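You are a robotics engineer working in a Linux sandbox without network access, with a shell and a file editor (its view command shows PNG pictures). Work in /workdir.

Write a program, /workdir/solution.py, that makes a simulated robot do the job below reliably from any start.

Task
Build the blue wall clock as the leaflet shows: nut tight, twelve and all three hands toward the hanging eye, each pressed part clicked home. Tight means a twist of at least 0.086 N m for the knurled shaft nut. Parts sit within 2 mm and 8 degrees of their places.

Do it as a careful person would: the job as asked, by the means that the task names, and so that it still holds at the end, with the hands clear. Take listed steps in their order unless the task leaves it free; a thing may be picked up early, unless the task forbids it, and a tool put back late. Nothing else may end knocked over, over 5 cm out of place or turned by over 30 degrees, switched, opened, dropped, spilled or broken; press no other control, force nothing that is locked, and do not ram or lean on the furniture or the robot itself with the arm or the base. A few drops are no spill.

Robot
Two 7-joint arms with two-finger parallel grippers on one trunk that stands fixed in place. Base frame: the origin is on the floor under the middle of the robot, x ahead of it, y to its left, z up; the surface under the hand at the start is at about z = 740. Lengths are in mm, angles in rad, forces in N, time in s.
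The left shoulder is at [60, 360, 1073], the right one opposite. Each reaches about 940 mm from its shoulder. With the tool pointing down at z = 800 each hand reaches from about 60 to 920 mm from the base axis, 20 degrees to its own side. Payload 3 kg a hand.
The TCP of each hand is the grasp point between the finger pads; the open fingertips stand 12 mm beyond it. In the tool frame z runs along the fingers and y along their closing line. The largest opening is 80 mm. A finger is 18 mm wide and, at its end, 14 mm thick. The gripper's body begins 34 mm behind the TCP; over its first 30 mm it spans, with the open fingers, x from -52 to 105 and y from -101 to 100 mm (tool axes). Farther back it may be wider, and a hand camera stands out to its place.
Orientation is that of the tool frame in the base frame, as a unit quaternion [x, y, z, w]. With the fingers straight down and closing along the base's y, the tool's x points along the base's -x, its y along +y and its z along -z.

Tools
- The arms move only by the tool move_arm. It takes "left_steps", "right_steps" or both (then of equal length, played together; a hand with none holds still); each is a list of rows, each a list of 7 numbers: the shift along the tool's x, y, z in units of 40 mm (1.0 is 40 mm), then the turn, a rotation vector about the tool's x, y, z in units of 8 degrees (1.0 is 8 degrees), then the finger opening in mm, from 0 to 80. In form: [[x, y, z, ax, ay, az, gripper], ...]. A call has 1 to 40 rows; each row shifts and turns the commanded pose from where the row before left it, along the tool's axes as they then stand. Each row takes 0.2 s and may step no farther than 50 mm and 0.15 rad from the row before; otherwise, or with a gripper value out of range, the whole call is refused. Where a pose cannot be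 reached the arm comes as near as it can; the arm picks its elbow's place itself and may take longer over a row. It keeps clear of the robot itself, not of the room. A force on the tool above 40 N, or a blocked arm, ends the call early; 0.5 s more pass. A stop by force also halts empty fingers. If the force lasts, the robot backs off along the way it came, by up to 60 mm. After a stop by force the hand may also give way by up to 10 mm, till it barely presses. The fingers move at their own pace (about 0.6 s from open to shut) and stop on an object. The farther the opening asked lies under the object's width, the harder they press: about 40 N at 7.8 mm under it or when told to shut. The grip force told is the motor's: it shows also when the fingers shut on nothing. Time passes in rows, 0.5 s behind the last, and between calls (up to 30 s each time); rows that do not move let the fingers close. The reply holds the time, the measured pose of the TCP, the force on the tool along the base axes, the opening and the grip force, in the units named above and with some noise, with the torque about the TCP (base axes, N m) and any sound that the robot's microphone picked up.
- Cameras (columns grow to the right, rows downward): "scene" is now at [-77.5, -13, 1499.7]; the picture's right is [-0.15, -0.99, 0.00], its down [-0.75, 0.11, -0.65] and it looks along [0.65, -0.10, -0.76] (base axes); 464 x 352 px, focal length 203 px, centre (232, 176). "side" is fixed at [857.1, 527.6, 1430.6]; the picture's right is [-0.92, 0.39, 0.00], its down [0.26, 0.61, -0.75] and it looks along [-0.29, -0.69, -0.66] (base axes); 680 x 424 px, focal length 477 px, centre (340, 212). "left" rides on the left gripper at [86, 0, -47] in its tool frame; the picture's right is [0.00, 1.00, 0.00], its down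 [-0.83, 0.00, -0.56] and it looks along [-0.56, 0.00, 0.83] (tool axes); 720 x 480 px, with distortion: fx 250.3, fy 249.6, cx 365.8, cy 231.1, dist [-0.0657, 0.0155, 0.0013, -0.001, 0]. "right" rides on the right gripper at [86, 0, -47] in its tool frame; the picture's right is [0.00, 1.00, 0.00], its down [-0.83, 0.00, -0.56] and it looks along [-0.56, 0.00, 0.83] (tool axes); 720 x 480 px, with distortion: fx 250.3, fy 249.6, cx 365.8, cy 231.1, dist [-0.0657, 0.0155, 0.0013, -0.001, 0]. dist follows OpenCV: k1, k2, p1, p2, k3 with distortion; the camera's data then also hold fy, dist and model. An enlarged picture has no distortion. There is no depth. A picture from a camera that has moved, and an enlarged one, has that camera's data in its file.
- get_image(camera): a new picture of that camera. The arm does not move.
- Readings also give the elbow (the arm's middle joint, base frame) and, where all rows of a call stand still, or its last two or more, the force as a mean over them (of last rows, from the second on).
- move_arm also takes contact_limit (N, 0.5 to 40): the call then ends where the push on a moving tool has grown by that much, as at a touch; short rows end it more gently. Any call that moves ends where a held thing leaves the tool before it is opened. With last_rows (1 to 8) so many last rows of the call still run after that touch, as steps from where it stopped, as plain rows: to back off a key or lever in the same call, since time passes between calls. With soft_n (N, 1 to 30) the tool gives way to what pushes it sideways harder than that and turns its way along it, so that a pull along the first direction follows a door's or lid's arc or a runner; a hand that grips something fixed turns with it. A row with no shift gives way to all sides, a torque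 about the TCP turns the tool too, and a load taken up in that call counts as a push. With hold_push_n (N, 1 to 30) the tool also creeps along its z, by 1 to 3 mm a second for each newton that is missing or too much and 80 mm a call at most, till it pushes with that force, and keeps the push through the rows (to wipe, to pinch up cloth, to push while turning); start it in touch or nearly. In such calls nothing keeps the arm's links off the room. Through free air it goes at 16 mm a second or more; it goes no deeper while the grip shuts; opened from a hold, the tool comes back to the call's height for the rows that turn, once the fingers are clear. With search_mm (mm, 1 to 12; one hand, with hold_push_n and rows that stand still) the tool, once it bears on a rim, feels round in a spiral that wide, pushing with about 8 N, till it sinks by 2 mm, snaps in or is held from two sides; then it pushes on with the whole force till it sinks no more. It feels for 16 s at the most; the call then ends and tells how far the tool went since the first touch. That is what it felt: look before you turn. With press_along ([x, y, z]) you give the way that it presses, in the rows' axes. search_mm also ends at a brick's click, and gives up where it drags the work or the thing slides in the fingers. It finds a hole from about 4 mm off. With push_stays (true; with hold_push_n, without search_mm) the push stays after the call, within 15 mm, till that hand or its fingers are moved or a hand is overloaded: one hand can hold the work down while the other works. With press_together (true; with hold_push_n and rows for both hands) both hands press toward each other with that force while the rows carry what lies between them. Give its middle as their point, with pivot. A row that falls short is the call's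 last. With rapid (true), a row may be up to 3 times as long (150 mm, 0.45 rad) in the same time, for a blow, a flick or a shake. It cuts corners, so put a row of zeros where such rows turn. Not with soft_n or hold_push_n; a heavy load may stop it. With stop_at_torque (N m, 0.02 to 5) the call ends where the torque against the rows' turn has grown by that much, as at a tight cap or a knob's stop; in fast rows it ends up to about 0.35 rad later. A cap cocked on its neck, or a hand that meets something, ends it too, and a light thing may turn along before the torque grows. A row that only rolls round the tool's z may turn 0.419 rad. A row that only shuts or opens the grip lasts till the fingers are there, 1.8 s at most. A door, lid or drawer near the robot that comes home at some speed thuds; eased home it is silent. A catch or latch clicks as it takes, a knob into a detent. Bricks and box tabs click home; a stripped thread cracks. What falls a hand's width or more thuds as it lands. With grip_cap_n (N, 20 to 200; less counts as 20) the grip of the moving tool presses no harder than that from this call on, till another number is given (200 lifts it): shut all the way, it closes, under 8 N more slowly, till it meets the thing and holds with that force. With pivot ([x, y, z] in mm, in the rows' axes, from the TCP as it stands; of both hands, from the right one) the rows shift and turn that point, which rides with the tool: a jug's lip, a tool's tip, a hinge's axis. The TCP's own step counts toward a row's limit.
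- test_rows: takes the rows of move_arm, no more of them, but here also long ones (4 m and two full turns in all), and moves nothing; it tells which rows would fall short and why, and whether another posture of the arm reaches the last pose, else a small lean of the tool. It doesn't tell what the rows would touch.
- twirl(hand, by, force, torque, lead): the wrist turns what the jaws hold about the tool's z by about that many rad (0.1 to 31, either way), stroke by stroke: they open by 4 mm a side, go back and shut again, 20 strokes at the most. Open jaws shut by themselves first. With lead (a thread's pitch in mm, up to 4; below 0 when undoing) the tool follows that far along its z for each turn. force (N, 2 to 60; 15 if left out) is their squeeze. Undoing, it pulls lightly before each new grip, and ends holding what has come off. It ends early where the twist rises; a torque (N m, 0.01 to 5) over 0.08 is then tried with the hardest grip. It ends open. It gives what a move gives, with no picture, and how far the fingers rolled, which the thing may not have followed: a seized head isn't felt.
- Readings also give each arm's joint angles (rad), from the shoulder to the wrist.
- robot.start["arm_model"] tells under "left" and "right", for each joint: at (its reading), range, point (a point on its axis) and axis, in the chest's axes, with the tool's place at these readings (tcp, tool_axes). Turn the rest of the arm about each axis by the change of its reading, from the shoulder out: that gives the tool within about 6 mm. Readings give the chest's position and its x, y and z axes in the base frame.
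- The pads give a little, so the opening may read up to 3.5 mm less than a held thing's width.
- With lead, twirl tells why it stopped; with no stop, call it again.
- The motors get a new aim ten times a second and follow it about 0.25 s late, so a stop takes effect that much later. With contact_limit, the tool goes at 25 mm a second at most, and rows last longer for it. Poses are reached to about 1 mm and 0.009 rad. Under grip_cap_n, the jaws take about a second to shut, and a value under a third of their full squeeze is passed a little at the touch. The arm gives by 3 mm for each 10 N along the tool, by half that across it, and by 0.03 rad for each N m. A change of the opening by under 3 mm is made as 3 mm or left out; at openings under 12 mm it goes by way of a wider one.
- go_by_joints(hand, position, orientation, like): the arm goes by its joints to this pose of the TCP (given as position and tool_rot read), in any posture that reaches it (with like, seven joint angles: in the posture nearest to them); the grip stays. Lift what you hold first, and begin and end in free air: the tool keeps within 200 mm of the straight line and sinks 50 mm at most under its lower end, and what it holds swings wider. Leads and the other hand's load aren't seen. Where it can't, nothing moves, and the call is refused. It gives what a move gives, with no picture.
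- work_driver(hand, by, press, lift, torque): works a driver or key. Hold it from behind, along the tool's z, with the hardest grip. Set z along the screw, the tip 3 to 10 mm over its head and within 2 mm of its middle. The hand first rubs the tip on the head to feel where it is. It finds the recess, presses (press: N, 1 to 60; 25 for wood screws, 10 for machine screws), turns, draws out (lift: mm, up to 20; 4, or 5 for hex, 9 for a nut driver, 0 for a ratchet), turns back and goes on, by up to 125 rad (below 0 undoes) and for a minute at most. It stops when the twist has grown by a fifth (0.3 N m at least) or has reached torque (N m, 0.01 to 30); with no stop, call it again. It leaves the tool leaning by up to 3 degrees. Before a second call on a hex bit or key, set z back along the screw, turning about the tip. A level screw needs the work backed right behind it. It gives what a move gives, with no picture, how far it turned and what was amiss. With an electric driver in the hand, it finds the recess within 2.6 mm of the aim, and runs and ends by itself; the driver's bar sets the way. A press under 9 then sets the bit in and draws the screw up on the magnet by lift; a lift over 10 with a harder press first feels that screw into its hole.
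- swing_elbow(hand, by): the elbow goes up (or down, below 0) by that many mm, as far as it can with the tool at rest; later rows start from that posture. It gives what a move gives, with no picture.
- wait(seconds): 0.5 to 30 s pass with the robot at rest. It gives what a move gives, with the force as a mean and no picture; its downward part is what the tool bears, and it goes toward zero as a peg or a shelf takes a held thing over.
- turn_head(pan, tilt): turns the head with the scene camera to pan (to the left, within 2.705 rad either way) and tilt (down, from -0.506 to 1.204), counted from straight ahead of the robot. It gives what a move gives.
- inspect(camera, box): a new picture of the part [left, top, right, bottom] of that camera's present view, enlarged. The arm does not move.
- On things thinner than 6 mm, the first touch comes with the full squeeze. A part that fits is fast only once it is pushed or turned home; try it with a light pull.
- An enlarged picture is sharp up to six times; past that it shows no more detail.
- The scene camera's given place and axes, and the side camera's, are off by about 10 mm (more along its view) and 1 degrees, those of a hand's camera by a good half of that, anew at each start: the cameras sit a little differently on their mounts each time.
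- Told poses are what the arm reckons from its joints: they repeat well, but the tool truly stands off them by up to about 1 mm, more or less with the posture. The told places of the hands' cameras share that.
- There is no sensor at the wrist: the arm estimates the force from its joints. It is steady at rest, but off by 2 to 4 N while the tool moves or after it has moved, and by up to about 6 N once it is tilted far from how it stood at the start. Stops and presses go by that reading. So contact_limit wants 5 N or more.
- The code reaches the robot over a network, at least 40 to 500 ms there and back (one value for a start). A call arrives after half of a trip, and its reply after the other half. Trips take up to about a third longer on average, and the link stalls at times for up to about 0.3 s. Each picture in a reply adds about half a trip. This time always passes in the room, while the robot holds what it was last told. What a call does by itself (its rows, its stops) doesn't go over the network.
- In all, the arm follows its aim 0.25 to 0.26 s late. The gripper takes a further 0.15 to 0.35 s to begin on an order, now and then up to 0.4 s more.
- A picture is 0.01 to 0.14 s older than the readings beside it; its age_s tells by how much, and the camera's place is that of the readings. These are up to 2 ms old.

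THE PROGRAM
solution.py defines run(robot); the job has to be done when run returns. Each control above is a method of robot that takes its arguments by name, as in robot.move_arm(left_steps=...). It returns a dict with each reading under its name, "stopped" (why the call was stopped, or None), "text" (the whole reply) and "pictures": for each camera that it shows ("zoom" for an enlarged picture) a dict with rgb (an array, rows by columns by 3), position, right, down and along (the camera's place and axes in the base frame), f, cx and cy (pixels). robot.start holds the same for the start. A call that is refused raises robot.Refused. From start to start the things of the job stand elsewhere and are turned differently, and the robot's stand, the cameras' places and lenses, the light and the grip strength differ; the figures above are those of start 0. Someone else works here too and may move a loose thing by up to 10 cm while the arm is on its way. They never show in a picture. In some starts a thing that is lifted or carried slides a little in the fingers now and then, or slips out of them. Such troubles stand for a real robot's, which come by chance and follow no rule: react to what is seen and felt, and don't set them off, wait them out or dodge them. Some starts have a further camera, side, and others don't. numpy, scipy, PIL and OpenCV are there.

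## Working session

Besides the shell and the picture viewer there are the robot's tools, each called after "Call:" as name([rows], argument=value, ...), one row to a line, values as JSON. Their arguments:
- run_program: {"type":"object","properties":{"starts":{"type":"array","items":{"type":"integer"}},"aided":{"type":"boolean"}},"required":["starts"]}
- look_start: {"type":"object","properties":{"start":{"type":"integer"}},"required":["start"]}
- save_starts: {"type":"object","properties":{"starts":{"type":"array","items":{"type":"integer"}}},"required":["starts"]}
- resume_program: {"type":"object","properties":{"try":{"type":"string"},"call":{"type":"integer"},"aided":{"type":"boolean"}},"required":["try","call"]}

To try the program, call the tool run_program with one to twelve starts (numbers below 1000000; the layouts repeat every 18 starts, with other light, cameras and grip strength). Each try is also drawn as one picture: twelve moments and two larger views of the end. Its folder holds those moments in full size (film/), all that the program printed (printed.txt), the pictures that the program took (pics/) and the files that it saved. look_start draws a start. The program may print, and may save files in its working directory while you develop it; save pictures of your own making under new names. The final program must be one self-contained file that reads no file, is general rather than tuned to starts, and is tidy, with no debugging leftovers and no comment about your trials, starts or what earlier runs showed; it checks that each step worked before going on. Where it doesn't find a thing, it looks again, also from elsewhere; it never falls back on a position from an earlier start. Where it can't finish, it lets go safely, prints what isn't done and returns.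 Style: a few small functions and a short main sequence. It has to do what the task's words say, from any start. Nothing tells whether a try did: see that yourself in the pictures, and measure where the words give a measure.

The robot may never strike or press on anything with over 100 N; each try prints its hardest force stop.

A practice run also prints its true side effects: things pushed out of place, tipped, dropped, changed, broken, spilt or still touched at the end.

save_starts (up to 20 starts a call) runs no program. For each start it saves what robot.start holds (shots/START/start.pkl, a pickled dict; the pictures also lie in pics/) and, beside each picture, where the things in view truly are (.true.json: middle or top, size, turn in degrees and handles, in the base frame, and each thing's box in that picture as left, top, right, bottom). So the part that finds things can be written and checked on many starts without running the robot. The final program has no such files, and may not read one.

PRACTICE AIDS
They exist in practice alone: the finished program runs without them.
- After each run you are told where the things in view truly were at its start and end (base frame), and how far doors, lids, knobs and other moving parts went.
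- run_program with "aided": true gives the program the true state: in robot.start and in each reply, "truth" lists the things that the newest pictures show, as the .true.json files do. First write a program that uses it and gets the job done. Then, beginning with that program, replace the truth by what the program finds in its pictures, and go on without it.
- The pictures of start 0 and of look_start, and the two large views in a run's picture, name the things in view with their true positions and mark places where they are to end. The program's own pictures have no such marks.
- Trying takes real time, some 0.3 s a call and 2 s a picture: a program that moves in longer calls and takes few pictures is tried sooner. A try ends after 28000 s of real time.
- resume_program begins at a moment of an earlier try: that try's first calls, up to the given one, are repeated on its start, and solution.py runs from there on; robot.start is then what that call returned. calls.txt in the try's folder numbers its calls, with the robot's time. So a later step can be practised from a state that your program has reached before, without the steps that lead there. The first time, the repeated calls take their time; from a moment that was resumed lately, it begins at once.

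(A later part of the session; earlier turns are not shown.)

```bash
cd /workdir; cat src/e_bench.py
```

```text
# ---------------------------------------------------------------- looking

SURE = 0.45
SURVEY = 'case', 'dial', 'battery', 'rubber', 'brass', 'nut', 'movement', 'long', 'sweep', 'short', 'stud', 'bezel'
LOOKOUTS = (0, 0), (-130, 0), (0, 220), (0, -220), (100, 0)


def see(arm, part, guess, within, turn=5.0, variants=(pose(),), depth=0.0, side=2.0):
    """Looks for a part so many mm and degrees around a guess: its pose, how sure that is, and the sight."""
    sight = arm.view(arm.look(carry(guess, part.outline), within + 5)), part.edges
    step = 2.0 if part.size > 25 and within > 4 else 1.0
    yaws = around(min(turn, part.period / 2), math.degrees(2 * step / part.size))
    turns = [variant @ pose(yaw=yaw) for variant in variants for yaw in yaws]
    m, agree = locate([sight], guess, (within, within, depth), part.slack(side), turns, step, part.patience())
    return unrolled(m) if part.rolls else m, agree, sight


def spot(arm, part, guess, within, turn=5.0):
    """Looks for a loose part, whose height may be in doubt."""
    eye = (arm.tool @ arm.mount)[:3, 3]
    pitch = min(12, (eye[2] - guess[2, 3]) * (2.0 if part.size > 25 else 1.0) / part.size)
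    m, agree, sight = see(arm, part, guess, within, turn, part.variants(guess, eye, part.doubt, pitch))
    if part.vague:
        m, agree = locate([sight], m, (0, 0, 0), part.slack(), [pose(yaw=yaw) for yaw in around(part.period / 2, 1.5)])
    return m, agree, sight


def see_in_hand(arm, part):
    """Finds anew how a part lies in the fingers, in which it may have slid or swung."""
    view = View(arm.look(carry(arm.tool @ arm.grasp, part.outline), 8), np.eye(4), arm.mount, arm.width)
    small = part.size < 20
    slack = 0.1 if small else 1.5, 2, 1.5, part.size / 25, part.size / 25, 2 if part.period else 0
    grasp, agree = fit([(view, part.edges)], arm.grasp, slack, 1.5)
    if agree < SURE + 0.2:
        hinge = pose(*arm.grasp[:3, 3] * small)
        swings = [inv(arm.grasp) @ hinge @ pose(pitch=swing, roll=sag) @ inv(hinge) @ arm.grasp
                  for swing in around(15, 3 if part.size < 60 else 1.5) for sag in around(3 * (part.size > 60), 1.5)]
        swings += [pose(yaw=turn) for turn in around(16, 2) if part.tight]
        start, within = (arm.grasp, (0, 1, 5)) if small else (pose(z=5) @ arm.grasp, (4, 1, 10))
        slid, better = locate([(view, part.edges)], start, within, slack, swings)
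        if better > max(SURE, agree) + 0.15:
            grasp, agree = slid, better
    if agree > SURE - 0.1:
        arm.grasp = grasp


def overlook(arm, part, m, yaw):
    """Brings the camera over a part at a pose, the tool at this yaw."""
    points = carry(m, part.outline)
    centre = (points.min(0) + points.max(0)) / 2
    radius = norm(points - centre, axis=1).max()
    height = max(centre[2] + 55 + 0.75 * radius, TABLE + 70)
    arm.travel(arm.near(tool_down((*centre[:2], height), yaw) @ pose(x=0.3 * radius - 62)))


def reconcile(part, sights, poses):
    """The pose that fits two sights best, each of which has given a pose of its own."""
    point = meet([view.eye for view, _ in sights], [m[:3, 3] for m in poses])
    starts = [poses[1]] + [pose(*point - m[:3, 3]) @ m for m in poses]
    found = [fit(sights, start, part.slack(), 1) for start in starts]
    if part.doubt:
        lies = part.variants(starts[1], sights[0][0].eye, 0, 1)
        found.append(locate(sights, starts[1], (1, 1, 2), part.slack(), lies, patience=part.patience()))
    return max(found, key=lambda pair: pair[1])[0]


def sight_up(arm, part, guess, tool):
    """Finds a part exactly, looking from above and then from just over a pose of the tool."""
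    straight = lambda m: m if lean_of(m) > 6 else level(m)
    overlook(arm, part, guess, yaw_of(tool))
    first, agree, above = spot(arm, part, guess, 8)
    if agree > SURE:
        turn = wrap(yaw_of(first) - yaw_of(guess)) * bool(part.period)
        near = pose(*first[:3, 3], np.clip(turn, -25, 25)) @ pose(*-guess[:3, 3]) @ tool
        arm.travel(raised(near, 24 + part.doubt / 4), arm.tool[2, 3])
        second, agree, beside = see(arm, part, first, 1, 0, part.variants(first, above[0].eye, 3 + part.doubt / 3, 1.5))
        if agree > SURE - 0.15:
            m = reconcile(part, [above, beside], [first, second])
            return straight(unrolled(m) if part.rolls else m)
    raise Missing('it is not where it was')


def seek(arm, part, near, free=lambda point: True):
    """Looks for a part from one lookout after another, first near a point; free tells where it can be."""
    best, strictness = (0, None, None), 0.2 * bool(part.patience())
    possible = lambda m: free(m[:2, 3]) and min(arm.span(m), arm.other.span(m)) < REACH + 0.7 * part.size
    for offset in LOOKOUTS:
        centre = near + (*offset, 0)
        arm.travel(arm.near(tool_down((*centre[:2], TABLE + 270), 0) @ pose(pitch=15), 640))
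        for radius in (130, 330):
            view = arm.view(arm.look([centre], radius))
            found = [(score / (1 + (norm(m[:3, 3] - near) / 400) ** 2), m)
                     for score, m in likely_poses(view, part, centre, radius) if possible(m)]
            for _, guess in sorted(found, key=lambda pair: -pair[0])[:4]:
                m, agree, _ = spot(arm, part, guess, 14 if part.size > 60 else 6, 12 if part.vague or part.patches[1:] else 180)
                if agree > best[0] and possible(m):
                    best = agree, m, view
                if best[0] > SURE + 0.15 + max(0, strictness):
                    part.view = best[2]
                    return best[1]
                strictness -= 0.02
    if best[0] < SURE:
        raise Stuck(f'the {part.name} is not to be seen')
    part.view = best[2]
    return best[1]


def in_the_way(tool, obstacles, width, opening):
    """How many of the obstacles the fingers meet that come down at a pose and close to a width."""
    x, y, z = carry(inv(tool), obstacles).T
    outer = opening / 2 + 16 + (-6 - z).clip(0) * 0.8
    return ((abs(x) < 10.5) & (abs(y) >= width / 2) & (abs(y) < outer) & (z < TIP - 1.5)).sum()


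def screened(part, tool, obstacles):
    """Whether something stands between a small part and the camera of a hand that is just over it."""
    x, y, z = ((obstacles - part.pose[:3, 3]) @ tool[:3, :3]).T
    return part.size < 60 and ((abs(y) < 6) & (x > 2) & (-z > 0.8 * x)).any()


def examine(arm, part, obstacles):
    """Looks at a fallen part from its side, which tells which way up it lies."""
    sides = [tool_down((*part.pose[:2, 3], TABLE + 42), yaw_of(part.pose) + turn) @ pose(x=30) for turn in range(0, 360, 45)]
    cost = lambda m: arm.effort(m) + HINDERED * screened(part, m, obstacles) + 200 * abs(m[:3, 0] @ part.pose[:3, 1])
    for tool in sorted(sides, key=cost)[:3]:
        with contextlib.suppress(Missing):
            if cost(tool) < OUT_OF_REACH and part.doubt:
                part.pose, part.doubt = sight_up(arm, part, part.pose, tool), 0


def clutter(part, tool, grip):
    """How mottled the picture is where the fingers come down and close."""
    ways = np.outer((-1, 1), np.arange(grip.width / 2 + 3, grip.opening / 2 + 16, 2)).flat
    points = carry(tool, list(itertools.product(around(10, 2), ways, [grip.pose[2, 3]])))
    logs = np.log(part.view.sample(part.view.pixels(points)[None])[0] + 6)
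    return (logs - 0.7 * logs[:, 1:2]).std(0).sum()


# ---------------------------------------------------------------- the bench

SHIFTS = sorted(itertools.product(range(-120, 31, 10), range(-120, 121, 10)), key=norm)

# An arm takes a part, which lies at first, with a grip; the placer's tool ends at last.
Plan = collections.namedtuple('Plan', 'cost arm grip first placer last', defaults=(None, None))


def cost_of(plan):
    return plan.cost


def best_plan(takings, part, frame):
    """The easiest way to take a part to its seat in a clock at this pose."""
    def onward(plan):
        placer, grip = plan.arm, plan.grip
        while grip.then:
            placer, grip = placer.other, grip.then
        ends = [m @ grip.pose for m in part.ways_in(frame)] if grip.fits else [placer.stand_by()]
        last = min(ends, key=placer.effort)
        return plan._replace(cost=plan.cost + placer.effort(last), placer=placer, last=last)

    return min(map(onward, takings), key=cost_of)


class Bench:
    """The arms, the parts, and the clock as far as it is built."""

    def __init__(self, robot):
        self.arms = [Arm(robot, 'left'), Arm(robot, 'right')]
        self.arms[1].other, self.arms[0].other = self.arms
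        self.parts = kit()
        self.case, self.movement, _, _, self.dial, *_, self.bezel = self.parts
        self.case.inside = True
        self.built = [self.case]
        self.above = None       # the working arm's last sight of the clock from above

    def use(self, arm):
        """One arm works at a time; the other waits aside."""
        if arm is not self.arm:
            self.arm.park()
            self.above = None
        self.arm = arm
        return arm

    def loose(self):
        return [part for part in self.parts if not part.inside]

    def others(self, part):
        for other in self.built[1:]:
            other.pose = self.seat(other)
        return [other for other in self.parts if other is not part]

    def mark(self):
        """The part that the clock is found by."""
        return self.dial if self.dial.inside else self.movement if self.movement.home else self.case

    def seat(self, part):
        return self.case.pose @ part.seat

    def survey(self):
        for arm in self.arms[::-1]:
            if not any(arm.calibrate() for _ in range(3)):
                raise Stuck(f'the {arm.side} camera does not show its fingers')
        self.arms[1].park()
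        near, known = (620, 60), []
        for part in sorted(self.parts, key=lambda part: SURVEY.index(part.name.split()[0])):
            free = lambda point: all(other.distance(point) > 6 for other in known)
            part.pose = part.source = seek(self.arm, part, np.r_[near, TABLE + part.rest], free)
            part.stand = pose(*part.pose[:2, 3], TABLE + 19, yaw_of(part.pose)) if part.rest > 12 else None
            near = part.pose[:2, 3]
            known.append(part)

    def find_again(self, part):
        """Seeks a part that has been moved or has fallen, be it into the clock."""
        part.doubt, part.astray, self.arm.opening = 22, True, 80.0
        if part.size < 60 and self.case.distance(part.pose[:2, 3]) < 30:
            self.find_clock(-yaw_of(self.case.pose))
        alike = [other for other in self.others(part) if other.size < 60 and other is not self.movement
                 and (not other.inside or other.edges is part.edges or other.tight)]
        taken = [carry(self.case.pose, (0, EYE, 0))[:2], *(other.pose[:2, 3] for other in alike)]
        if part.size < 20:
            taken += list(carry(self.bezel.pose, self.bezel.outline)[:, :2])
        part.pose = seek(self.arm, part, np.r_[part.pose[:2, 3], TABLE + 20],
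                         lambda point: norm(np.subtract(taken, point), axis=1).min() > 6)
        if any(grip.then for grip in part.grips):
            examine(self.arm, part, self.obstacles(part))

    def see_clock(self, within, turn=5.0, turned=0.0, earlier=None):
        """Finds the clock anew from where the camera is, with the help of an earlier sight; returns its own."""
        mark = self.mark()
        m, agree, sight = see(self.arm, mark, self.seat(mark) @ pose(yaw=turned), within, turn)
        if agree > SURE - 0.1:
            self.case.pose = (fit([earlier, sight], m, mark.slack(), 1)[0] if earlier else m) @ inv(mark.seat)
            return sight

    def find_clock(self, yaw):
        """Looks down on the clock, the tool at this yaw to it, and seeks it if it has been moved."""
        mark = self.mark()
        for _ in range(3):
            overlook(self.arm, mark, self.seat(mark), yaw_of(self.case.pose) + yaw)
            self.above = self.see_clock(8)
            if self.above:
                return
            self.case.pose = seek(self.arm, mark, self.seat(mark)[:3, 3]) @ inv(mark.seat)
        raise Stuck('the clock is not to be seen')

    def obstacles(self, part):
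        """Points on the other parts, on the posts that parts stand on, and on the boards around a part astray."""
        things = [(other.pose, other.outline) for other in self.others(part)]
        things += [(other.stand, circle(6, 0, n=8, at=(0, y))) for other in self.parts if other.stand is not None
                   for y in {0, 0.7 * other.size * other.tight}]
        if part is not self.movement:
            things.append((self.movement.pose, line((0, 0, 17), (0, 0, 38))))
        if part.size < 60:
            things += [(self.case.pose, circle(62.1, FACE + 20 if self.dial.inside else 23, n=130)),
                       (self.case.pose, circle(67.9, 23, n=130))]
        if part.astray:
            wood = wood_near(part.view, part.pose[:3, 3], TABLE + 9)
            things.append((pose(), wood[norm(wood[:, :2] - self.case.pose[:2, 3], axis=1) > 80]))
        return np.vstack([carry(m, points[:, :3]) for m, points in things])

    def takings(self, part):
        """For each arm and grip, the easiest way to take a part."""
        obstacles = self.obstacles(part)

        def taking(arm, grip, first):
            tool = part.grip_at(first, grip)
            faults = min(1, in_the_way(tool, obstacles, grip.width, grip.opening)) + part.failures_at(tool) / 2
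            cost = arm.effort(tool) + grip.opening + 8 * (arm is not self.arm) + 20 * slant_of(first @ grip.pose)
            if part.astray:
                skew = abs(tool[:3, 1] @ first[:3, 2])
                faults += sum(map(int, (screened(part, tool, obstacles), skew > 0.3, slant_of(tool) > 15)))
                cost += 250 * clutter(part, tool, grip) + 200 * skew
            return Plan(cost + HINDERED * faults, arm, grip, first)

        return [min((taking(arm, grip, part.pose @ twin) for twin in part.twins), key=cost_of)
                for arm, grip in itertools.product(self.arms, part.fit_grips())]

    def hemmed_in(self, part):
        return all(plan.cost > HINDERED for plan in self.takings(part))

    def has_room(self, part, m):
        """Whether a part could lie at a pose, clear of the clock, the loose parts, and the boards and stands."""
        points = carry(m, part.outline)[:, :2]
        things = [(other.pose, other.margin) for other in [self.case, *self.loose()] if other is not part]
        things += [(other.stand, other.margin) for other in self.parts if other.stand is not None]
        return all(norm(points - at[:2, 3], axis=1).min() > margin + 8 for at, margin in things)

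    def free_place(self, part):
        """Where the hand in the fingers can be laid down: on the mat, near where the movement or the bezel lay."""
        for shift, near in itertools.product(SHIFTS, (self.movement, self.bezel)):
            places = [pose(*near.source[:2, 3] + shift, TABLE + 1.4, yaw) @ pose(y=-20) for yaw in range(0, 360, 45)]
            for m in sorted(places, key=lambda m: self.arm.effort(m @ inv(self.arm.grasp))):
                if self.has_room(part, m) and self.arm.effort(m @ inv(self.arm.grasp)) < OUT_OF_REACH:
                    return m
        raise Stuck(f'there is no room to lay the {part.name} down')
```

```bash
cd /workdir; cat src/a_geom.py src/d_arm.py
```

```text
"""Builds the blue wall clock as its leaflet shows.

Each part is found roughly by its colour and then exactly by fitting a model of its edges to an
enlarged picture of a hand camera. The same fit on the fingers tells how that camera is mounted.
Lengths are in mm, angles in degrees, poses are 4 x 4 matrices. A part's own frame has z up and
y toward twelve o'clock.
"""
import collections
import contextlib
import dataclasses
import itertools
import math
import re

import cv2
import numpy as np
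from scipy import ndimage
from scipy.spatial.distance import cdist
from scipy.spatial.transform import Rotation


class Trouble(Exception):
    """A step did not work."""


class Missing(Trouble):
    """A part is not where it was."""


class Stuck(Exception):
    """The job cannot go on."""


# ---------------------------------------------------------------- poses

def pose(x=0.0, y=0.0, z=0.0, yaw=0.0, pitch=0.0, roll=0.0):
    m = np.eye(4)
    m[:3, :3] = Rotation.from_euler('ZYX', [yaw, pitch, roll], degrees=True).as_matrix()
    m[:3, 3] = x, y, z
    return m


inv = np.linalg.inv
norm = np.linalg.norm


def carry(m, points):
    return np.asarray(points, float) @ m[:3, :3].T + m[:3, 3]


def wrap(angle, period=360.0):
    return (angle + period / 2) % period - period / 2


def around(limit, pitch):
    return np.arange(-round(limit / pitch), round(limit / pitch) + 1) * pitch


def yaw_of(m):
    return math.degrees(math.atan2(-m[0, 1], m[1, 1]))


def lean_of(m):
    """How far a part leans from upright."""
    return math.degrees(math.acos(np.clip(m[2, 2], -1, 1)))


def slant_of(tool):
    """How far the fingers are from pointing down."""
    return 180 - lean_of(tool)


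def angle_between(a, b):
    return math.degrees(Rotation.from_matrix(a[:3, :3].T @ b[:3, :3]).magnitude())


def level(m):
    return pose(*m[:3, 3], yaw_of(m))


def unrolled(m):
    return pose(*m[:3, 3], math.degrees(math.atan2(m[1, 0], m[0, 0])), -math.degrees(math.asin(m[2, 0])))


def raised(m, dz):
    return pose(z=dz) @ m


def leans(*angles):
    """Turns that lean a thing by these angles, in eight directions."""
    return [pose(yaw=way) @ pose(pitch=angle) @ pose(yaw=-way) for angle in angles for way in range(0, 360, 45)]


def tool_down(point, yaw):
    """The tool pose at a point with the fingers down; at yaw 0 its camera looks ahead."""
    return pose(*point, yaw, 180)


def upright(tool, point):
    """The tool turned about a point till its fingers point down."""
    turned = tool_down((0, 0, 0), yaw_of(tool))
    return pose(*point - carry(turned, carry(inv(tool), point))) @ turned


def back(tool, distance):
    return tool @ pose(z=-distance)


# ---------------------------------------------------------------- the arms

CAMERA = pose(86.2, 0, -47.4, pitch=-34.27) @ pose(yaw=90)
REACH = 790.0
CRAMPED = 302.0
HINDERED = 2000
OUT_OF_REACH = 50000
TIP = 12.0
MEETING = 430.0, 0.0, TABLE + 180


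class Arm:
    """One arm with its hand camera; grasp is the pose of what it holds, in the tool's frame."""

    def __init__(self, robot, side):
        self.robot, self.side = robot, side
        self.hand = 1 if side == 'left' else -1
        self.shoulder = np.array([60.0, 360.0 * self.hand])
        self.other = None
        self.lens = robot.start['pictures'][side]
        self.mount = CAMERA
        self.posture = list(robot.start[f'{side}_joint angles'])
        self.aside = tool_down((420, 520 * self.hand, TABLE + 340), 0)
        self.opening = 80.0
        self.sounds = []
        self.grasp, self.hold, self.held_width = None, None, 0.0
        self.read(robot.start)

    def hear(self, reply):
        self.sounds += re.findall('snap|click|pop', ' '.join(re.findall('heard.*', reply['text'])))
        return reply

    def read(self, reply):
        get = lambda name: np.array(reply[f'{self.side}_{name}'], float)
        self.tool = pose(*get('position'))
        self.tool[:3, :3] = Rotation.from_quat(get('tool_rot')).as_matrix()
        self.force, self.width = get('force'), float(get('gripper_width'))
        return self.hear(reply)

    def play(self, rows, **options):
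        """Tells whether the rows ran to their end."""
        rows = [[*map(float, row), self.opening] for row in rows]
        reply = self.read(self.robot.move_arm(**{f'{self.side}_steps': rows}, **options))
        if self.grasp is not None and (not self.holds() or 'left the tool' in reply['text']):
            raise Missing('it has left the fingers')
        return not reply['stopped']

    def move(self, *goals, step=40.0, **options):
        """Moves through the goals in rows of at most a step; tells whether it went all the way."""
        rows = []
        for here, goal in zip((self.tool, *goals), goals):
            shift = goal[:3, 3] - here[:3, 3]
            turn = Rotation.from_matrix(here[:3, :3].T @ goal[:3, :3]).as_rotvec()
            n = max(1, math.ceil(norm(shift) / step), math.ceil(norm(turn) / 0.14))
            for k in range(n):
                axes = here[:3, :3] @ Rotation.from_rotvec(turn * k / n).as_matrix()
                rows.append(np.r_[shift @ axes / n / 40, np.degrees(turn) / n / 8])
        return all(self.play(rows[first:first + 40], **options) for first in range(0, len(rows), 40))

    def stay(self, seconds, **options):
        self.play(np.zeros((round(seconds / 0.2), 6)), **options)

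    def lift(self, height, step=25.0):
        self.move(raised(self.tool, height), step=step)

    def lower(self, depth, step=1.5, limit=6):
        """Goes down till it touches something."""
        return not self.move(raised(self.tool, -depth), step=step, contact_limit=limit)

    def span(self, m):
        return norm(m[:2, 3] - self.shoulder)

    def twist(self, m):
        """The wrist's angle at a pose of the tool; the arms are mirror images."""
        return wrap(self.hand * (yaw_of(m) - bearing(m[:3, 3], self.shoulder)) + 45) - 45

    def pointing_down(self, point, twist):
        return tool_down(point, self.hand * twist + bearing(point, self.shoulder))

    def effort(self, m):
        """How awkward a pose of the tool is; it should not lean to the side where the hand is long."""
        twist, span = self.twist(m), self.span(m)
        strain = 0.02 * span + max(0, span - 740, 3 * (CRAMPED - 15 - span)) + 0.1 * abs(twist) + 150 * (m[2, 0] < -0.1)
        return strain + OUT_OF_REACH * (not (250 < span < REACH and -205 < twist < 115))

    def near(self, m, reach=REACH - 15):
        """The pose nearest to this one that is well within reach."""
        return pose(*(m[:2, 3] - self.shoulder) * (np.clip(self.span(m), CRAMPED, reach) / self.span(m) - 1)) @ m

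    def travel(self, goal, height=TABLE + 100):
        """Goes up, across and down to a goal, turning the wrist the way it has room."""
        height = max(height, min(self.tool[2, 3], goal[2, 3]))
        ends = [np.r_[m[:2, 3], max(height, m[2, 3]), self.twist(m)] for m in (self.tool, goal)]
        way = [self.near(self.pointing_down(p[:3], p[3]), REACH) for p in np.linspace(*ends, 4)]
        if norm(ends[0] - ends[1]) < 60:
            way = [way[0], way[-1]]
        if not self.move(*way[int(self.tool[2, 3] > height - 1):], goal, step=45) or norm((self.tool - goal)[:3, 3]) > 15:
            self.unwind()
            raise Trouble(f'the {self.side} arm did not get through')

    def park(self):
        self.travel(self.aside, TABLE + 220)

    def unwind(self):
        """Goes aside by the joints, back into the posture that the arm began in."""
        self.lift(max(0.0, MEETING[2] - self.tool[2, 3]))
        with contextlib.suppress(self.robot.Refused):
            self.read(self.robot.go_by_joints(hand=self.side, position=self.aside[:3, 3].tolist(),
                                              orientation=[0, 1, 0, 0], like=self.posture))

    def stand_by(self):
        """The pose from which the hand meets the other."""
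        return tool_down(np.add(MEETING, (0, 170 * self.hand, 0)), -90 * self.hand)

    def settle(self, goal, point=(0, 0, 0)):
        """Corrects till a point of the tool is where it would be at the goal."""
        for _ in range(3):
            miss = carry(goal, point) - carry(self.tool, point)
            if np.abs(miss).max() < 0.6:
                break
            self.move(pose(*0.8 * miss * (np.abs(miss) > 0.5)) @ self.tool)

    def grip(self, opening, **options):
        self.opening = min(80.0, float(opening))
        self.stay(0.6 if opening else 1.0, **options)

    def take(self, part, grip):
        """Shuts the fingers on a part."""
        self.grip(grip.shut, grip_cap_n=part.squeeze)
        self.stay(0.6)
        tolerance = 0.8 + 0.07 * grip.width
        if not -tolerance - part.soft < self.width - grip.width < tolerance:
            raise Trouble('the fingers did not close on it')
        self.grasp, self.hold, self.held_width = inv(self.tool) @ part.pose, grip, self.width

    def holds(self):
        return self.grasp is not None and -max(0.6, 0.6 * self.held_width) < self.width - self.held_width < 2.5

    def press(self, clicks):
        """Presses down ever harder, giving way sideways, till so many clicks are heard or the arm stops."""
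        inward = (self.shoulder - self.tool[:2, 3]) / self.span(self.tool)
        for _ in range(15):
            depth = 2.3 if self.force[2] < 31 else 7.0
            give = 0.15 * self.force[:2] + 0.12 * depth * inward
            if len(self.sounds) >= clicks or not self.move(pose(*give, -depth) @ self.tool, step=2.5):
                break

    def ease(self):
        """Takes the load off the tool."""
        self.stay(0.2)
        for _ in range(3):
            if self.force[2] > 4:
                self.move(pose(*0.15 * self.force[:2], 0.3 * self.force[2]) @ self.tool, step=4)

    def release(self, gap=6.0):
        self.grasp = None
        self.ease()
        self.grip(self.width + gap)
        self.lift(35)

    def look(self, points, margin):
        """An enlarged picture of some points and so many mm around them."""
        q = carry(inv(self.tool @ self.mount), points)
        slopes = q[:, :2] / q[:, 2:].clip(20)
        k1, k2 = self.lens['dist'][:2]
        r2 = (slopes ** 2).sum(1, keepdims=True).clip(0, 3)
        uv = self.lens['f'] * slopes * (1 + k1 * r2 + k2 * r2 ** 2) + [self.lens['cx'], self.lens['cy']]
        low, high = uv.min(0).clip(0, [720, 480]), uv.max(0).clip(0, [720, 480])
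        half = (high - low) / 2 + margin * self.lens['f'] / q[:, 2].clip(20).mean()
        half = np.array([1.5, 1.0]) * np.clip(max(half / [1.5, 1.0]), 30, 240)
        centre = ((low + high) / 2).clip(half, [720, 480] - half)
        return self.picture(np.r_[centre - half, centre + half])

    def picture(self, box=(0, 0, 720, 480)):
        zoom = self.hear(self.robot.inspect(camera=self.side, box=[round(v) for v in box]))['pictures']['zoom']
        axes = Rotation.from_matrix(np.c_[zoom['right'], zoom['down'], zoom['along']]).as_matrix()
        self.tool = self.tool.copy()
        self.tool[:3, :3] = axes @ CAMERA[:3, :3].T
        return zoom

    def view(self, picture):
        return View(picture, self.tool, self.mount, self.width)

    def calibrate(self):
        """Finds the camera's true place on the hand from pictures of the fingers."""
        sights = []
        for opening in (16, 50, 80):
            self.grip(opening)
            self.stay(0.2)
            picture = self.picture([250 - opening, 250 - opening / 8, 470 + opening, 420 + opening * 0.7])
            sights.append((View(picture, np.eye(4), CAMERA), fingers(self.width)))
        rough, _ = locate(sights[1:2], np.eye(4), (14, 14, 18), (3, 3, 3, 0.5, 0.5, 0.5), step=2)
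        found, agree = fit(sights, rough, (3, 3, 3, 1, 1, 1), 1.5)
        self.mount = inv(found) @ CAMERA
        return agree > 0.6
```

```bash
cd /workdir; cat src/b_where.py src/c_parts.py; cat src/z_debug.py
```

```text
# ---------------------------------------------------------------- colour patches and their search
# A tint is log(red / green), log(blue / green) and the log of the brightness over the mat's.

BROWN = [(0.4, -0.28, -0.4), (0.39, -0.32, -0.05)]
BLUE = [(-0.24, 0.61, -0.07)]
BLACK = [(0.05, -0.06, -0.65), (0.05, -0.06, -0.35)]
LEAF = [(-0.5, -0.4, 0.1)]
SCARLET = [(1.2, -0.18, 0.05), (0.9, -0.22, 0.05), (0.6, -0.15, 0.4)]
WHITE = [(0.05, -0.09, 0.95)]
BRASS = [(0.24, -0.8, 0.55), (0.05, -0.65, 0.9), (0.25, -1.1, 0.4)]
SHINY = BRASS + [(0.27, -0.8, 0.1), (0.35, -0.95, -0.35), (0.02, -0.35, 1.05)]

Patch = collections.namedtuple('Patch', 'tints radius hole start end', defaults=(0, (0, 0), None))


def patch_weights(patch, points):
    """A patch is what lies within its radius of a point or line; it counts against its surroundings."""
    way = np.subtract(patch.end or patch.start, patch.start)
    share = ((points - patch.start) @ way / max(way @ way, 1e-9)).clip(0, 1)
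    distance = norm(points - patch.start - share[..., None] * way, axis=-1)
    inside = (distance >= patch.hole) & (distance <= patch.radius)
    around = (distance > patch.radius + 2) & (distance < patch.radius * 1.2 + 7) | (distance < patch.hole - 2)
    return inside / inside.sum() - around / around.sum()


def likely_poses(view, part, centre, radius):
    """Where a part's patches match the picture, within a radius of a centre and at its height: (score, pose)."""
    pitch = 1.0 if radius < 200 else 1.5
    grid = lambda half: np.dstack(np.meshgrid(*[around(half, pitch)] * 2))
    floor, window = grid(radius) + centre[:2], grid(part.size + 15)
    uv = view.pixels(np.dstack([floor, np.full(floor.shape[:2], centre[2] + part.top)]))
    logs, shown = np.log(view.sample(uv) + 6), view.shows(uv)
    grey = shown & (np.ptp(logs, axis=-1) < 0.2) & (floor[..., 0] > centre[0])
    usual = np.percentile(logs[grey], 40) if grey.any() else logs.mean()
    tints = np.dstack([logs[..., 0] - logs[..., 1], logs[..., 2] - logs[..., 1], logs.mean(-1) - usual])
    alike = lambda tint: np.exp(-(((tints - tint) / (0.2, 0.25, 0.45)) ** 2).sum(-1)) * shown
    turns = [pose(yaw=yaw) for yaw in range(0, 360, 10 if len(part.patches) > 1 else 360)]
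    turns += [lie for lie in part.lies if part.doubt and part.size > 60]
    ray = (view.eye - centre) / (view.eye - centre)[2]
    scores = 1.0
    for patch in part.patches:
        likeness = np.max([alike(tint) for tint in patch.tints], 0).astype(np.float32)
        kernels = [patch_weights(patch, window @ inv(turn[:2, :2] - np.outer(ray[:2], turn[2, :2])).T) for turn in turns]
        matches = np.array([cv2.filter2D(likeness, -1, kernel) for kernel in kernels])
        scores = scores * (matches.clip(0) + 0.03) ** (1 / len(part.patches))
    best = scores.max(0)
    peaks = np.argwhere((best == ndimage.maximum_filter(best, 21)) & (best > 0.13))
    return [(best[i, j], pose(*floor[i, j], centre[2]) @ turns[scores[:, i, j].argmax()]) for i, j in peaks]


def wood_near(view, point, height):
    """Points around a point where the picture shows a broad piece of wood, taken to be at this height."""
    points = np.dstack([*np.meshgrid(*[around(90, 3)] * 2), np.zeros((61, 61))]) + (*point[:2], height)
    uv = view.pixels(points)
    red, _, blue = np.log(view.sample(uv) + 6).transpose(2, 0, 1)
    warmth = red - blue - np.median([0, *(red - blue)[np.abs(red - blue) < 0.28]])
    return points[ndimage.binary_opening((warmth > 0.28) & (warmth < 0.95) & view.shows(uv), np.ones((4, 4)))]


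# ---------------------------------------------------------------- the kit

TABLE = 740.0
FACE = 25.7

FLIP = pose(pitch=180)


@dataclasses.dataclass(eq=False)
class Grip:
    pose: np.ndarray        # of the tool, in the part's frame
    opening: float
    width: float
    leans: tuple = (0, 45)  # it serves for a part that leans by so much
    then: object = None     # the grip with which the other hand takes the part over
    fits: bool = True       # whether the part can be built in with it
    shut: float = 0.0       # the opening asked while it holds


def grips(places, opening, width, **rest):
    """Grips at places (x, y, z, yaw of the tool), each with the hand either way round."""
    return [Grip(tool_down(place[:3], place[3] + turn), opening, width, **rest) for place in places for turn in (0, 180)]


def stud_grips():
    """A fallen stud goes from hand to hand, held by head and pin in turn."""
    by_head = grips([(0, -4.5, 9.15, 90)], 22, 8.9, leans=(0, 12))
    by_pin = [Grip(FLIP @ tool_down((0, 0, 15.8), 0), 14, 1.7, (150, 181), grip) for grip in by_head]
    across = [Grip(pose(pitch=-80) @ tool_down((6.5, 0, 8.5), 180), 20, 8.9, (12, 150), grip) for grip in by_pin]
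    return by_head + by_pin + across


def hand_grips(hub, blade):
    """A hand that lies on its face is taken over by its blade and laid down the right way up."""
    by_hub = grips([(0, 0, 10.6, 90)], 24, hub)
    by_blade = grips([(0, 22.5, 7.6, 90)], 20, blade, fits=False, shut=max(0.0, blade - 1.1))
    return by_hub + [Grip(FLIP @ first.pose, 24, hub, (135, 181), then) for first, then in zip(by_hub, by_blade)]


def on_wall(radius, z, angles):
    return [(*carry(pose(yaw=angle), (radius, 0, z)), angle + 90) for angle in angles]


@dataclasses.dataclass(eq=False)
class Part:
    name: str
    edges: object
    patches: list
    rest: float             # height of its origin over the table where it lies ready
    top: float              # height of its patches over its origin
    grips: list
    seat: np.ndarray        # its pose in the finished clock's case
    hover: float = 0.0      # so far over its seat it is clear of everything
    rim: float = 0.0        # no higher over its seat it has entered
    push: tuple = ()        # where on it the fingertips press it home, and their opening
    period: int = 360       # turned by so much it is the same; 0 if it is round
    vague: bool = False     # little of it shows how it is turned
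    margin: float = 58.0    # the room that it, or what it lies on, takes on the table
    squeeze: float = 200.0
    soft: float = 0.0       # the fingers may squash it by so much more than usual
    tight: bool = False     # it is felt into its seat and pressed home in the fingers
    clicks: int = 1
    rolls: bool = False
    drags: bool = True      # it can be drawn along under the fingertips
    lies: tuple = tuple(leans(14))  # how else than level it may come to lie
    doubt: float = 0.0      # it may lie so much higher or lower than thought, and then also aslant
    view: View = None       # the picture that it was found in
    pose: np.ndarray = None
    source: np.ndarray = None
    stand: np.ndarray = None
    astray: bool = False    # it has fallen or been moved, and may lie among other things
    inside: bool = False
    home: bool = False
    sounds: list = dataclasses.field(default_factory=list)
    missed: list = dataclasses.field(default_factory=list)  # the tool's poses that failed to take it

    def __post_init__(self):
        self.outline = self.edges(np.array([0.0, -1.0, 300.0]))[:, :3]
        self.size = norm(self.outline[:, :2], axis=1).max()
        self.twins = [pose(yaw=angle) for angle in range(0, 360, self.period or 15)]

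    def distance(self, point):
        """How far beside the part a point lies."""
        hull = cv2.convexHull(carry(self.pose, self.outline)[:, :2].astype(np.float32))
        return -cv2.pointPolygonTest(hull, (float(point[0]), float(point[1])), True)

    def ways_in(self, frame):
        """The poses in which it is right in a clock at this pose."""
        return [frame @ self.seat @ twin for twin in self.twins[:1 if self.seat[:2, 3].any() else None]]

    def grip_at(self, m, grip):
        """The tool's pose for a grip; a small round part is taken from straight above even if it leans."""
        return m @ grip.pose if self.period else upright(m @ grip.pose, m[:3, 3])

    def fit_grips(self):
        """The grips that serve for it as it lies."""
        return [grip for grip in self.grips if grip.leans[0] <= lean_of(self.pose) < grip.leans[1]]

    def failures_at(self, tool):
        """How often the fingers have failed at about this pose."""
        return sum((norm((tool - m)[:2, 3]) < 6) * (tool[:3, 1] @ m[:3, 1]) ** 8 for m in self.missed)

    def variants(self, m, eye, depth, pitch):
        """How it may lie otherwise than at a pose: higher or lower along a line of sight, or aslant."""
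        ray = carry(inv(m), eye) / (eye[2] - m[2, 3])
        lies = [pose()] + [inv(m) @ level(m) @ lie for lie in (pose(), *self.lies) if self.doubt]
        return [pose(*rise * ray) @ lie for rise in around(depth, pitch) if m[2, 3] + rise > TABLE - 5 for lie in lies]

    def patience(self):
        return 3 * len(self.lies) if self.doubt > 10 else 0

    def slack(self, side=2.0):
        """How far a fit may move it: along x, y and z, and about these."""
        spread, tilt = self.doubt / 5, 5 * bool(self.doubt)
        return side + spread, side + spread, 1.5 + spread, tilt, tilt, max(tilt, 2 * bool(self.period))


def kit():
    """The parts in the leaflet's order."""
    ring = dict(rest=19.5, period=0, clicks=0)
    washer = dict(ring, top=1, squeeze=20, lies=leans(18, 36))
    on_edge = [pose(yaw=way, pitch=90) for way in range(0, 180, 20)]
    slants = [end @ pose(pitch=slant) for end in (pose(), pose(-16.1, yaw=180)) for slant in range(-30, 31, 10)]
    hand = dict(rest=21.2, top=-0.6, rim=2.4, tight=True,
                lies=leans(14) + [pose(roll=-3.5) @ FLIP, pose(pitch=90), pose(pitch=-90)])
    fallen = [pose(yaw=way, pitch=lean) for lean in (49, 90, 135) for way in range(0, 360, 20)] + [FLIP]
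    return [
        Part('case', case_edges, [Patch(BROWN, 64)], 0, 14, grips(on_wall(65, 25, (0, -90, 180)), 18, 4.4), np.eye(4),
             margin=90),
        Part('movement', movement_edges,
             [Patch(BLACK, 27), Patch(WHITE, 4, 0, (0, 21), (0, 33)), Patch(WHITE, 3, 0, (21, -4)),
              Patch(WHITE, 2.5, 0, (-21.5, -3))], 0, 17, grips([(0, 0, 30, 0), (0, 0, 30, 90)], 24, 6.7),
             pose(z=4.3), hover=11, rim=3.5, push=((0, 0, 17.5), 13), margin=45, drags=False),
        Part('battery', battery_edges, [Patch(LEAF, 6, 0, (-19, 0), (3, 0)), Patch(BRASS, 6.5, 0, (16.5, 0))], 11, 3,
             grips([(15.5, 0, 9, 0), (-15.5, 0, 9, 0)], 24, 12.9) + grips([(0, 3, 11, 90), (0, -3, 11, 90)], 62, 49),
             pose(0, -18.2, 12.6), hover=20, rim=14.5, push=((0, -2.3, 7), 0), margin=30, rolls=True,
             drags=False, lies=slants, doubt=6, astray=True),
        Part('rubber washer', rubber_edges, [Patch(SCARLET, 10.5, 4.5)], grips=grips([(0, 0, 6.5, 0)], 30, 20.7),
             seat=pose(z=21.8), hover=22, rim=12.5, soft=3, push=((0, 0, 1.7), 11), **washer),
        Part('dial', dial_edges, [Patch(BLUE, 62)], 14, 8,
             grips(on_wall(62.9, 21.25, [a for a in range(0, 360, 30) if a % 90]), 14, 1.2), pose(z=FACE),
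             hover=19, rim=2.5, push=((0, 0, 0), 14), margin=66, clicks=0, drags=False),
        Part('brass washer', brass_edges, [Patch(SHINY, 9.5, 4.5)], grips=grips([(0, 0, 7.1, 0)], 30, 18.6),
             seat=pose(z=FACE + 0.2), hover=18, rim=8.6, push=((0, 0, 1.2), 11), **washer),
        Part('nut', nut_edges, [Patch(WHITE, 8.5, 4.3)], top=5, grips=grips([(0, 0, 10, 0)], 28, 16.3),
             seat=pose(z=FACE + 0.8), hover=17.5, rim=6.3, lies=leans(18, 36) + on_edge, **ring),
        *(Part(f'stud at {hour}', stud_edges, [Patch(SHINY, 4.5)], 24.15, 2.85, stud_grips(),
               pose(yaw=-30 * hour) @ pose(0, 51.05, FACE + 2.85), hover=8, rim=3.3, push=((0, -4.5, 2.85), 0), period=0,
               lies=fallen)
          for hour in (12, 3, 6, 9)),
        Part('short hand', short_edges, [Patch(WHITE, 3.5, 0, (0, 7), (0, 28)), Patch(WHITE, 6, 2.5)],
             grips=hand_grips(10.4, 6.9), seat=pose(z=FACE + 9.2), hover=11.5, push=((0, 0, 1.1), 7.5), **hand),
        Part('long hand', long_edges, [Patch(WHITE, 2.6, 0, (0, 7), (0, 46)), Patch(WHITE, 5.3, 2)],
             grips=hand_grips(8.9, 5.1), seat=pose(z=FACE + 12.5), hover=8.5, push=((0, 0, 1.1), 5.5), **hand),
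        Part('sweep hand', sweep_edges, [Patch(SCARLET, 1.3, 0, (0, 6), (0, 48)), Patch(SCARLET, 4.3)],
             grips=hand_grips(7.4, 0.6), seat=pose(z=FACE + 16.7), hover=5, push=((0, 0, 1.9), 0), **hand),
        Part('bezel', bezel_edges, [Patch(SHINY, 67, 60)], 0.5, 12, [Grip(tool_down((78.5, 0, 15), 180), 20, 7.4)],
             pose(z=FACE + 9.2), hover=15, rim=5, push=((0, 0, 13), 60), period=180, margin=84, clicks=2,
             vague=True, drags=False, lies=leans(14, 28))]


# ---- development only
import pickle, time, traceback, sys
_LOG = open('log.txt', 'w'); _N = [0]; _SEEN = []
def say(*a):
    print(*[np.round(x, 2) if isinstance(x, (np.ndarray, float)) else x for x in a], file=_LOG, flush=True)
_print = print
def print(*a, **k):
    _print(*a, **k)
    if 'file' not in k: say('!!', *a)
import warnings; warnings.filterwarnings('ignore', 'Gimbal')
def ps(m):
    r = Rotation.from_matrix(m[:3, :3]).as_euler('ZYX', degrees=True)
    if abs(r[2]) > 90: r = Rotation.from_matrix((m @ pose(pitch=180))[:3, :3]).as_euler('ZYX', degrees=True)
    return '[%.2f %.2f %.2f | %.1f %.1f %.1f]' % (*m[:3, 3], *r)
class Spy:
    def __init__(self, robot): self._r = robot; self.start = robot.start; self.Refused = robot.Refused; self.truth = {}
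    def __getattr__(self, name):
        def call(**kw):
            rep = getattr(self._r, name)(**kw); _N[0] += 1; self.last = rep; self.kw = kw
            if name == 'inspect':
                self.zoom = _N[0]
                h = re.findall('heard.*', rep['text'])
                if h: say('  inspect', h)
            return rep
        return call
_read = Arm.read
def _r(self, reply):
    _read(self, reply)
    if reply is not self.robot.start:
        extra = [l for l in reply['text'].split('\n') if l and not re.match(r'(time|left_|right_|chest|head |left joints|right joints|truth|stops so far)', l)]
        opts = ' '.join(f'{k[:7]}={v}' for k, v in self.robot.kw.items() if not k.endswith('steps'))
        say(f"  #{_N[0]} t{reply['time']:.1f} {self.side[0]}", ps(self.tool), 'w%.1f/%.0f' % (self.width, self.opening), 'g%.0f' % reply[self.side + '_gripper_force'], 'F', *self.force.round(1), 'Mz', reply[self.side + '_moment'][2], 'Q' + ','.join('%.1f' % q for q in reply[self.side + '_joint angles']), opts, '|', ' | '.join(extra)[:300])
    return reply
Arm.read = _r
_vinit = View.__init__
def _vi(self, picture, tool, mount, opening=None):
    _vinit(self, picture, tool, mount, opening); self.meta = dict(call=_N[0], tool=tool.copy(), mount=mount, opening=opening, f=picture['f'], cx=picture['cx'], cy=picture['cy']); _LAST[0] = self
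_LAST = [None]
View.__init__ = _vi
def _note(kind, name, view, m, agree, **kw):
    _SEEN.append(dict(view.meta, kind=kind, name=name, m=m, agree=agree, **kw)); pickle.dump(_SEEN, open('seen.pkl', 'wb'))
_see = see
def see(arm, part, guess, within, *a, **k):
    t0 = time.time(); m, agree, sight = _see(arm, part, guess, within, *a, **k)
    who = sys._getframe(1).f_code.co_name
    if who == 'spot': who = sys._getframe(2).f_code.co_name
    say(f'see#{_N[0]} {who} {part.name}', ps(m), 'q%.2f' % agree, 'moved', ps(inv(guess) @ m), '%.1fs' % (time.time() - t0))
    _note(who, part.name, sight[0], m, agree, guess=guess); return m, agree, sight
_sih = see_in_hand
def see_in_hand(arm, part):
    g0 = arm.grasp; _sih(arm, part); v = _LAST[0]
    q = fit([(v, part.edges)], arm.grasp, (.01,) * 3 + (0,) * 3, .1)[1]
    say(f'hand#{_N[0]} {part.name}', ps(pose(pitch=180) @ arm.grasp), 'q%.2f' % q, 'was', ps(pose(pitch=180) @ g0), 'free', fit([(v, part.edges)], arm.grasp, (3, 3, 3, 0, 0, 0), 1)[0][:3, 3]); _note('hand', part.name, v, arm.grasp, q, guess=g0)
_lp = likely_poses
def likely_poses(view, part, centre, radius):
    out = _lp(view, part, centre, radius); _note('wide', part.name, view, np.eye(4), 0, centre=centre, radius=radius)
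    say(f'likely#{_N[0]} {part.name} r{radius}', [(round(float(s), 2), int(m[0, 3]), int(m[1, 3])) for s, m in sorted(out, key=lambda p: -p[0])[:6]]); return out
_cal = Arm.calibrate
def _c(self):
    ok = _cal(self); say('cal', self.side, ok, ps(inv(CAMERA) @ self.mount)); return ok
Arm.calibrate = _c
_B = [None]
def _state(bench):
    return dict(call=_N[0], arm=bench.arm.side, built=[p.name for p in bench.built], parts={p.name: (p.pose, p.source, p.home, p.inside, p.doubt, p.stand, p.sounds, p.astray) for p in bench.parts},
                arms={a.side: dict(mount=a.mount, opening=a.opening, lens={k: v for k, v in a.lens.items() if k != 'rgb'}, grasp=a.grasp, held_width=a.held_width, hold=a.hold and a.hold.__dict__ | dict(then=None)) for a in bench.arms})
_STATES = {}
def _wrap(name):
    f = globals()[name]
    def g(bench, *a, **k):
        _B[0] = bench; tag = f"{name} {getattr(a[0], 'name', '')}"
        say(f'==== #{_N[0]}', tag, 'clock', ps(bench.case.pose))
        _STATES[_N[0], tag] = _state(bench); pickle.dump(_STATES, open('states.pkl', 'wb'))
        out = f(bench, *a, **k)
        if name == 'recover' and 'truth' in bench.arm.robot.last: say('   truth', [(t['name'], t['centre'], t['yaw'], t['tilt']) for t in bench.arm.robot.last['truth'] if t['name'].split()[-1] == a[0].name.split()[0 if 'stud' in a[0].name else -1] or a[0].name in t['name']])
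        if name == 'fasten': say('   sounds', a[0].name, a[0].sounds)
        if name == 'height_in_seat': say('   check z %.2f' % out)
        if name == 'grab': say('   grabbed', ps(a[0].pose), 'cost %.0f' % a[1].cost, a[1].arm.side)
        return out
    globals()[name] = g
for _n in 'build_in grab draw_nearer insert push_home screw_down fasten height_in_seat recover hand_over draw_out set_right'.split(): _wrap(_n)
def _off(name):
    f = getattr(Arm, name)
    def g(self, *a, **k):
        out = f(self, *a, **k); b = _B[0]
        if b and len(b.built) < 15 and (name != 'stay' or 'search_mm' in k):
            p = b.parts[len(b.built)]
            if self.grasp is not None:
                d = inv(b.seat(p)) @ self.tool @ self.grasp
                if norm(d[:3, 3]) < 40: say(f'   off after {name}', ps(d))
            elif name != 'settle':
                d = inv(b.seat(p)) @ self.tool @ pose(z=TIP)
                if norm(d[:3, 3]) < 40: say(f'   tips after {name}', ps(d))
        return out
    setattr(Arm, name, g)
for _n in 'settle lower stay press'.split(): _off(_n)
def restore(robot, run_dir, call):
    S = [s for (c, tag), s in pickle.load(open(f'/workdir/runs/{run_dir}/states.pkl', 'rb')).items() if c == call][0]
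    _N[0] = call; rep = robot.wait(seconds=.5)
    robot.start = dict(rep, pictures={k: a['lens'] for k, a in S['arms'].items()})
    bench = Bench(robot)
    for a in bench.arms:
        a.__dict__.update(S['arms'][a.side])
        if a.side == S['arm']: bench.arm = a
    for p in bench.parts: p.pose, p.source, p.home, p.inside, p.doubt, p.stand, p.sounds, p.astray = S['parts'][p.name]
    for p in bench.parts: p.view = View(dict(rgb=np.zeros((9, 9, 3)), f=1, cx=1, cy=1), np.eye(4), np.eye(4))
    bench.built = [p for p in bench.parts if p.name in S['built']]; _B[0] = bench
    return bench
_run = run
def run(robot):
    try: main(Spy(robot))
    except BaseException: say(traceback.format_exc()); raise
main = _run
```

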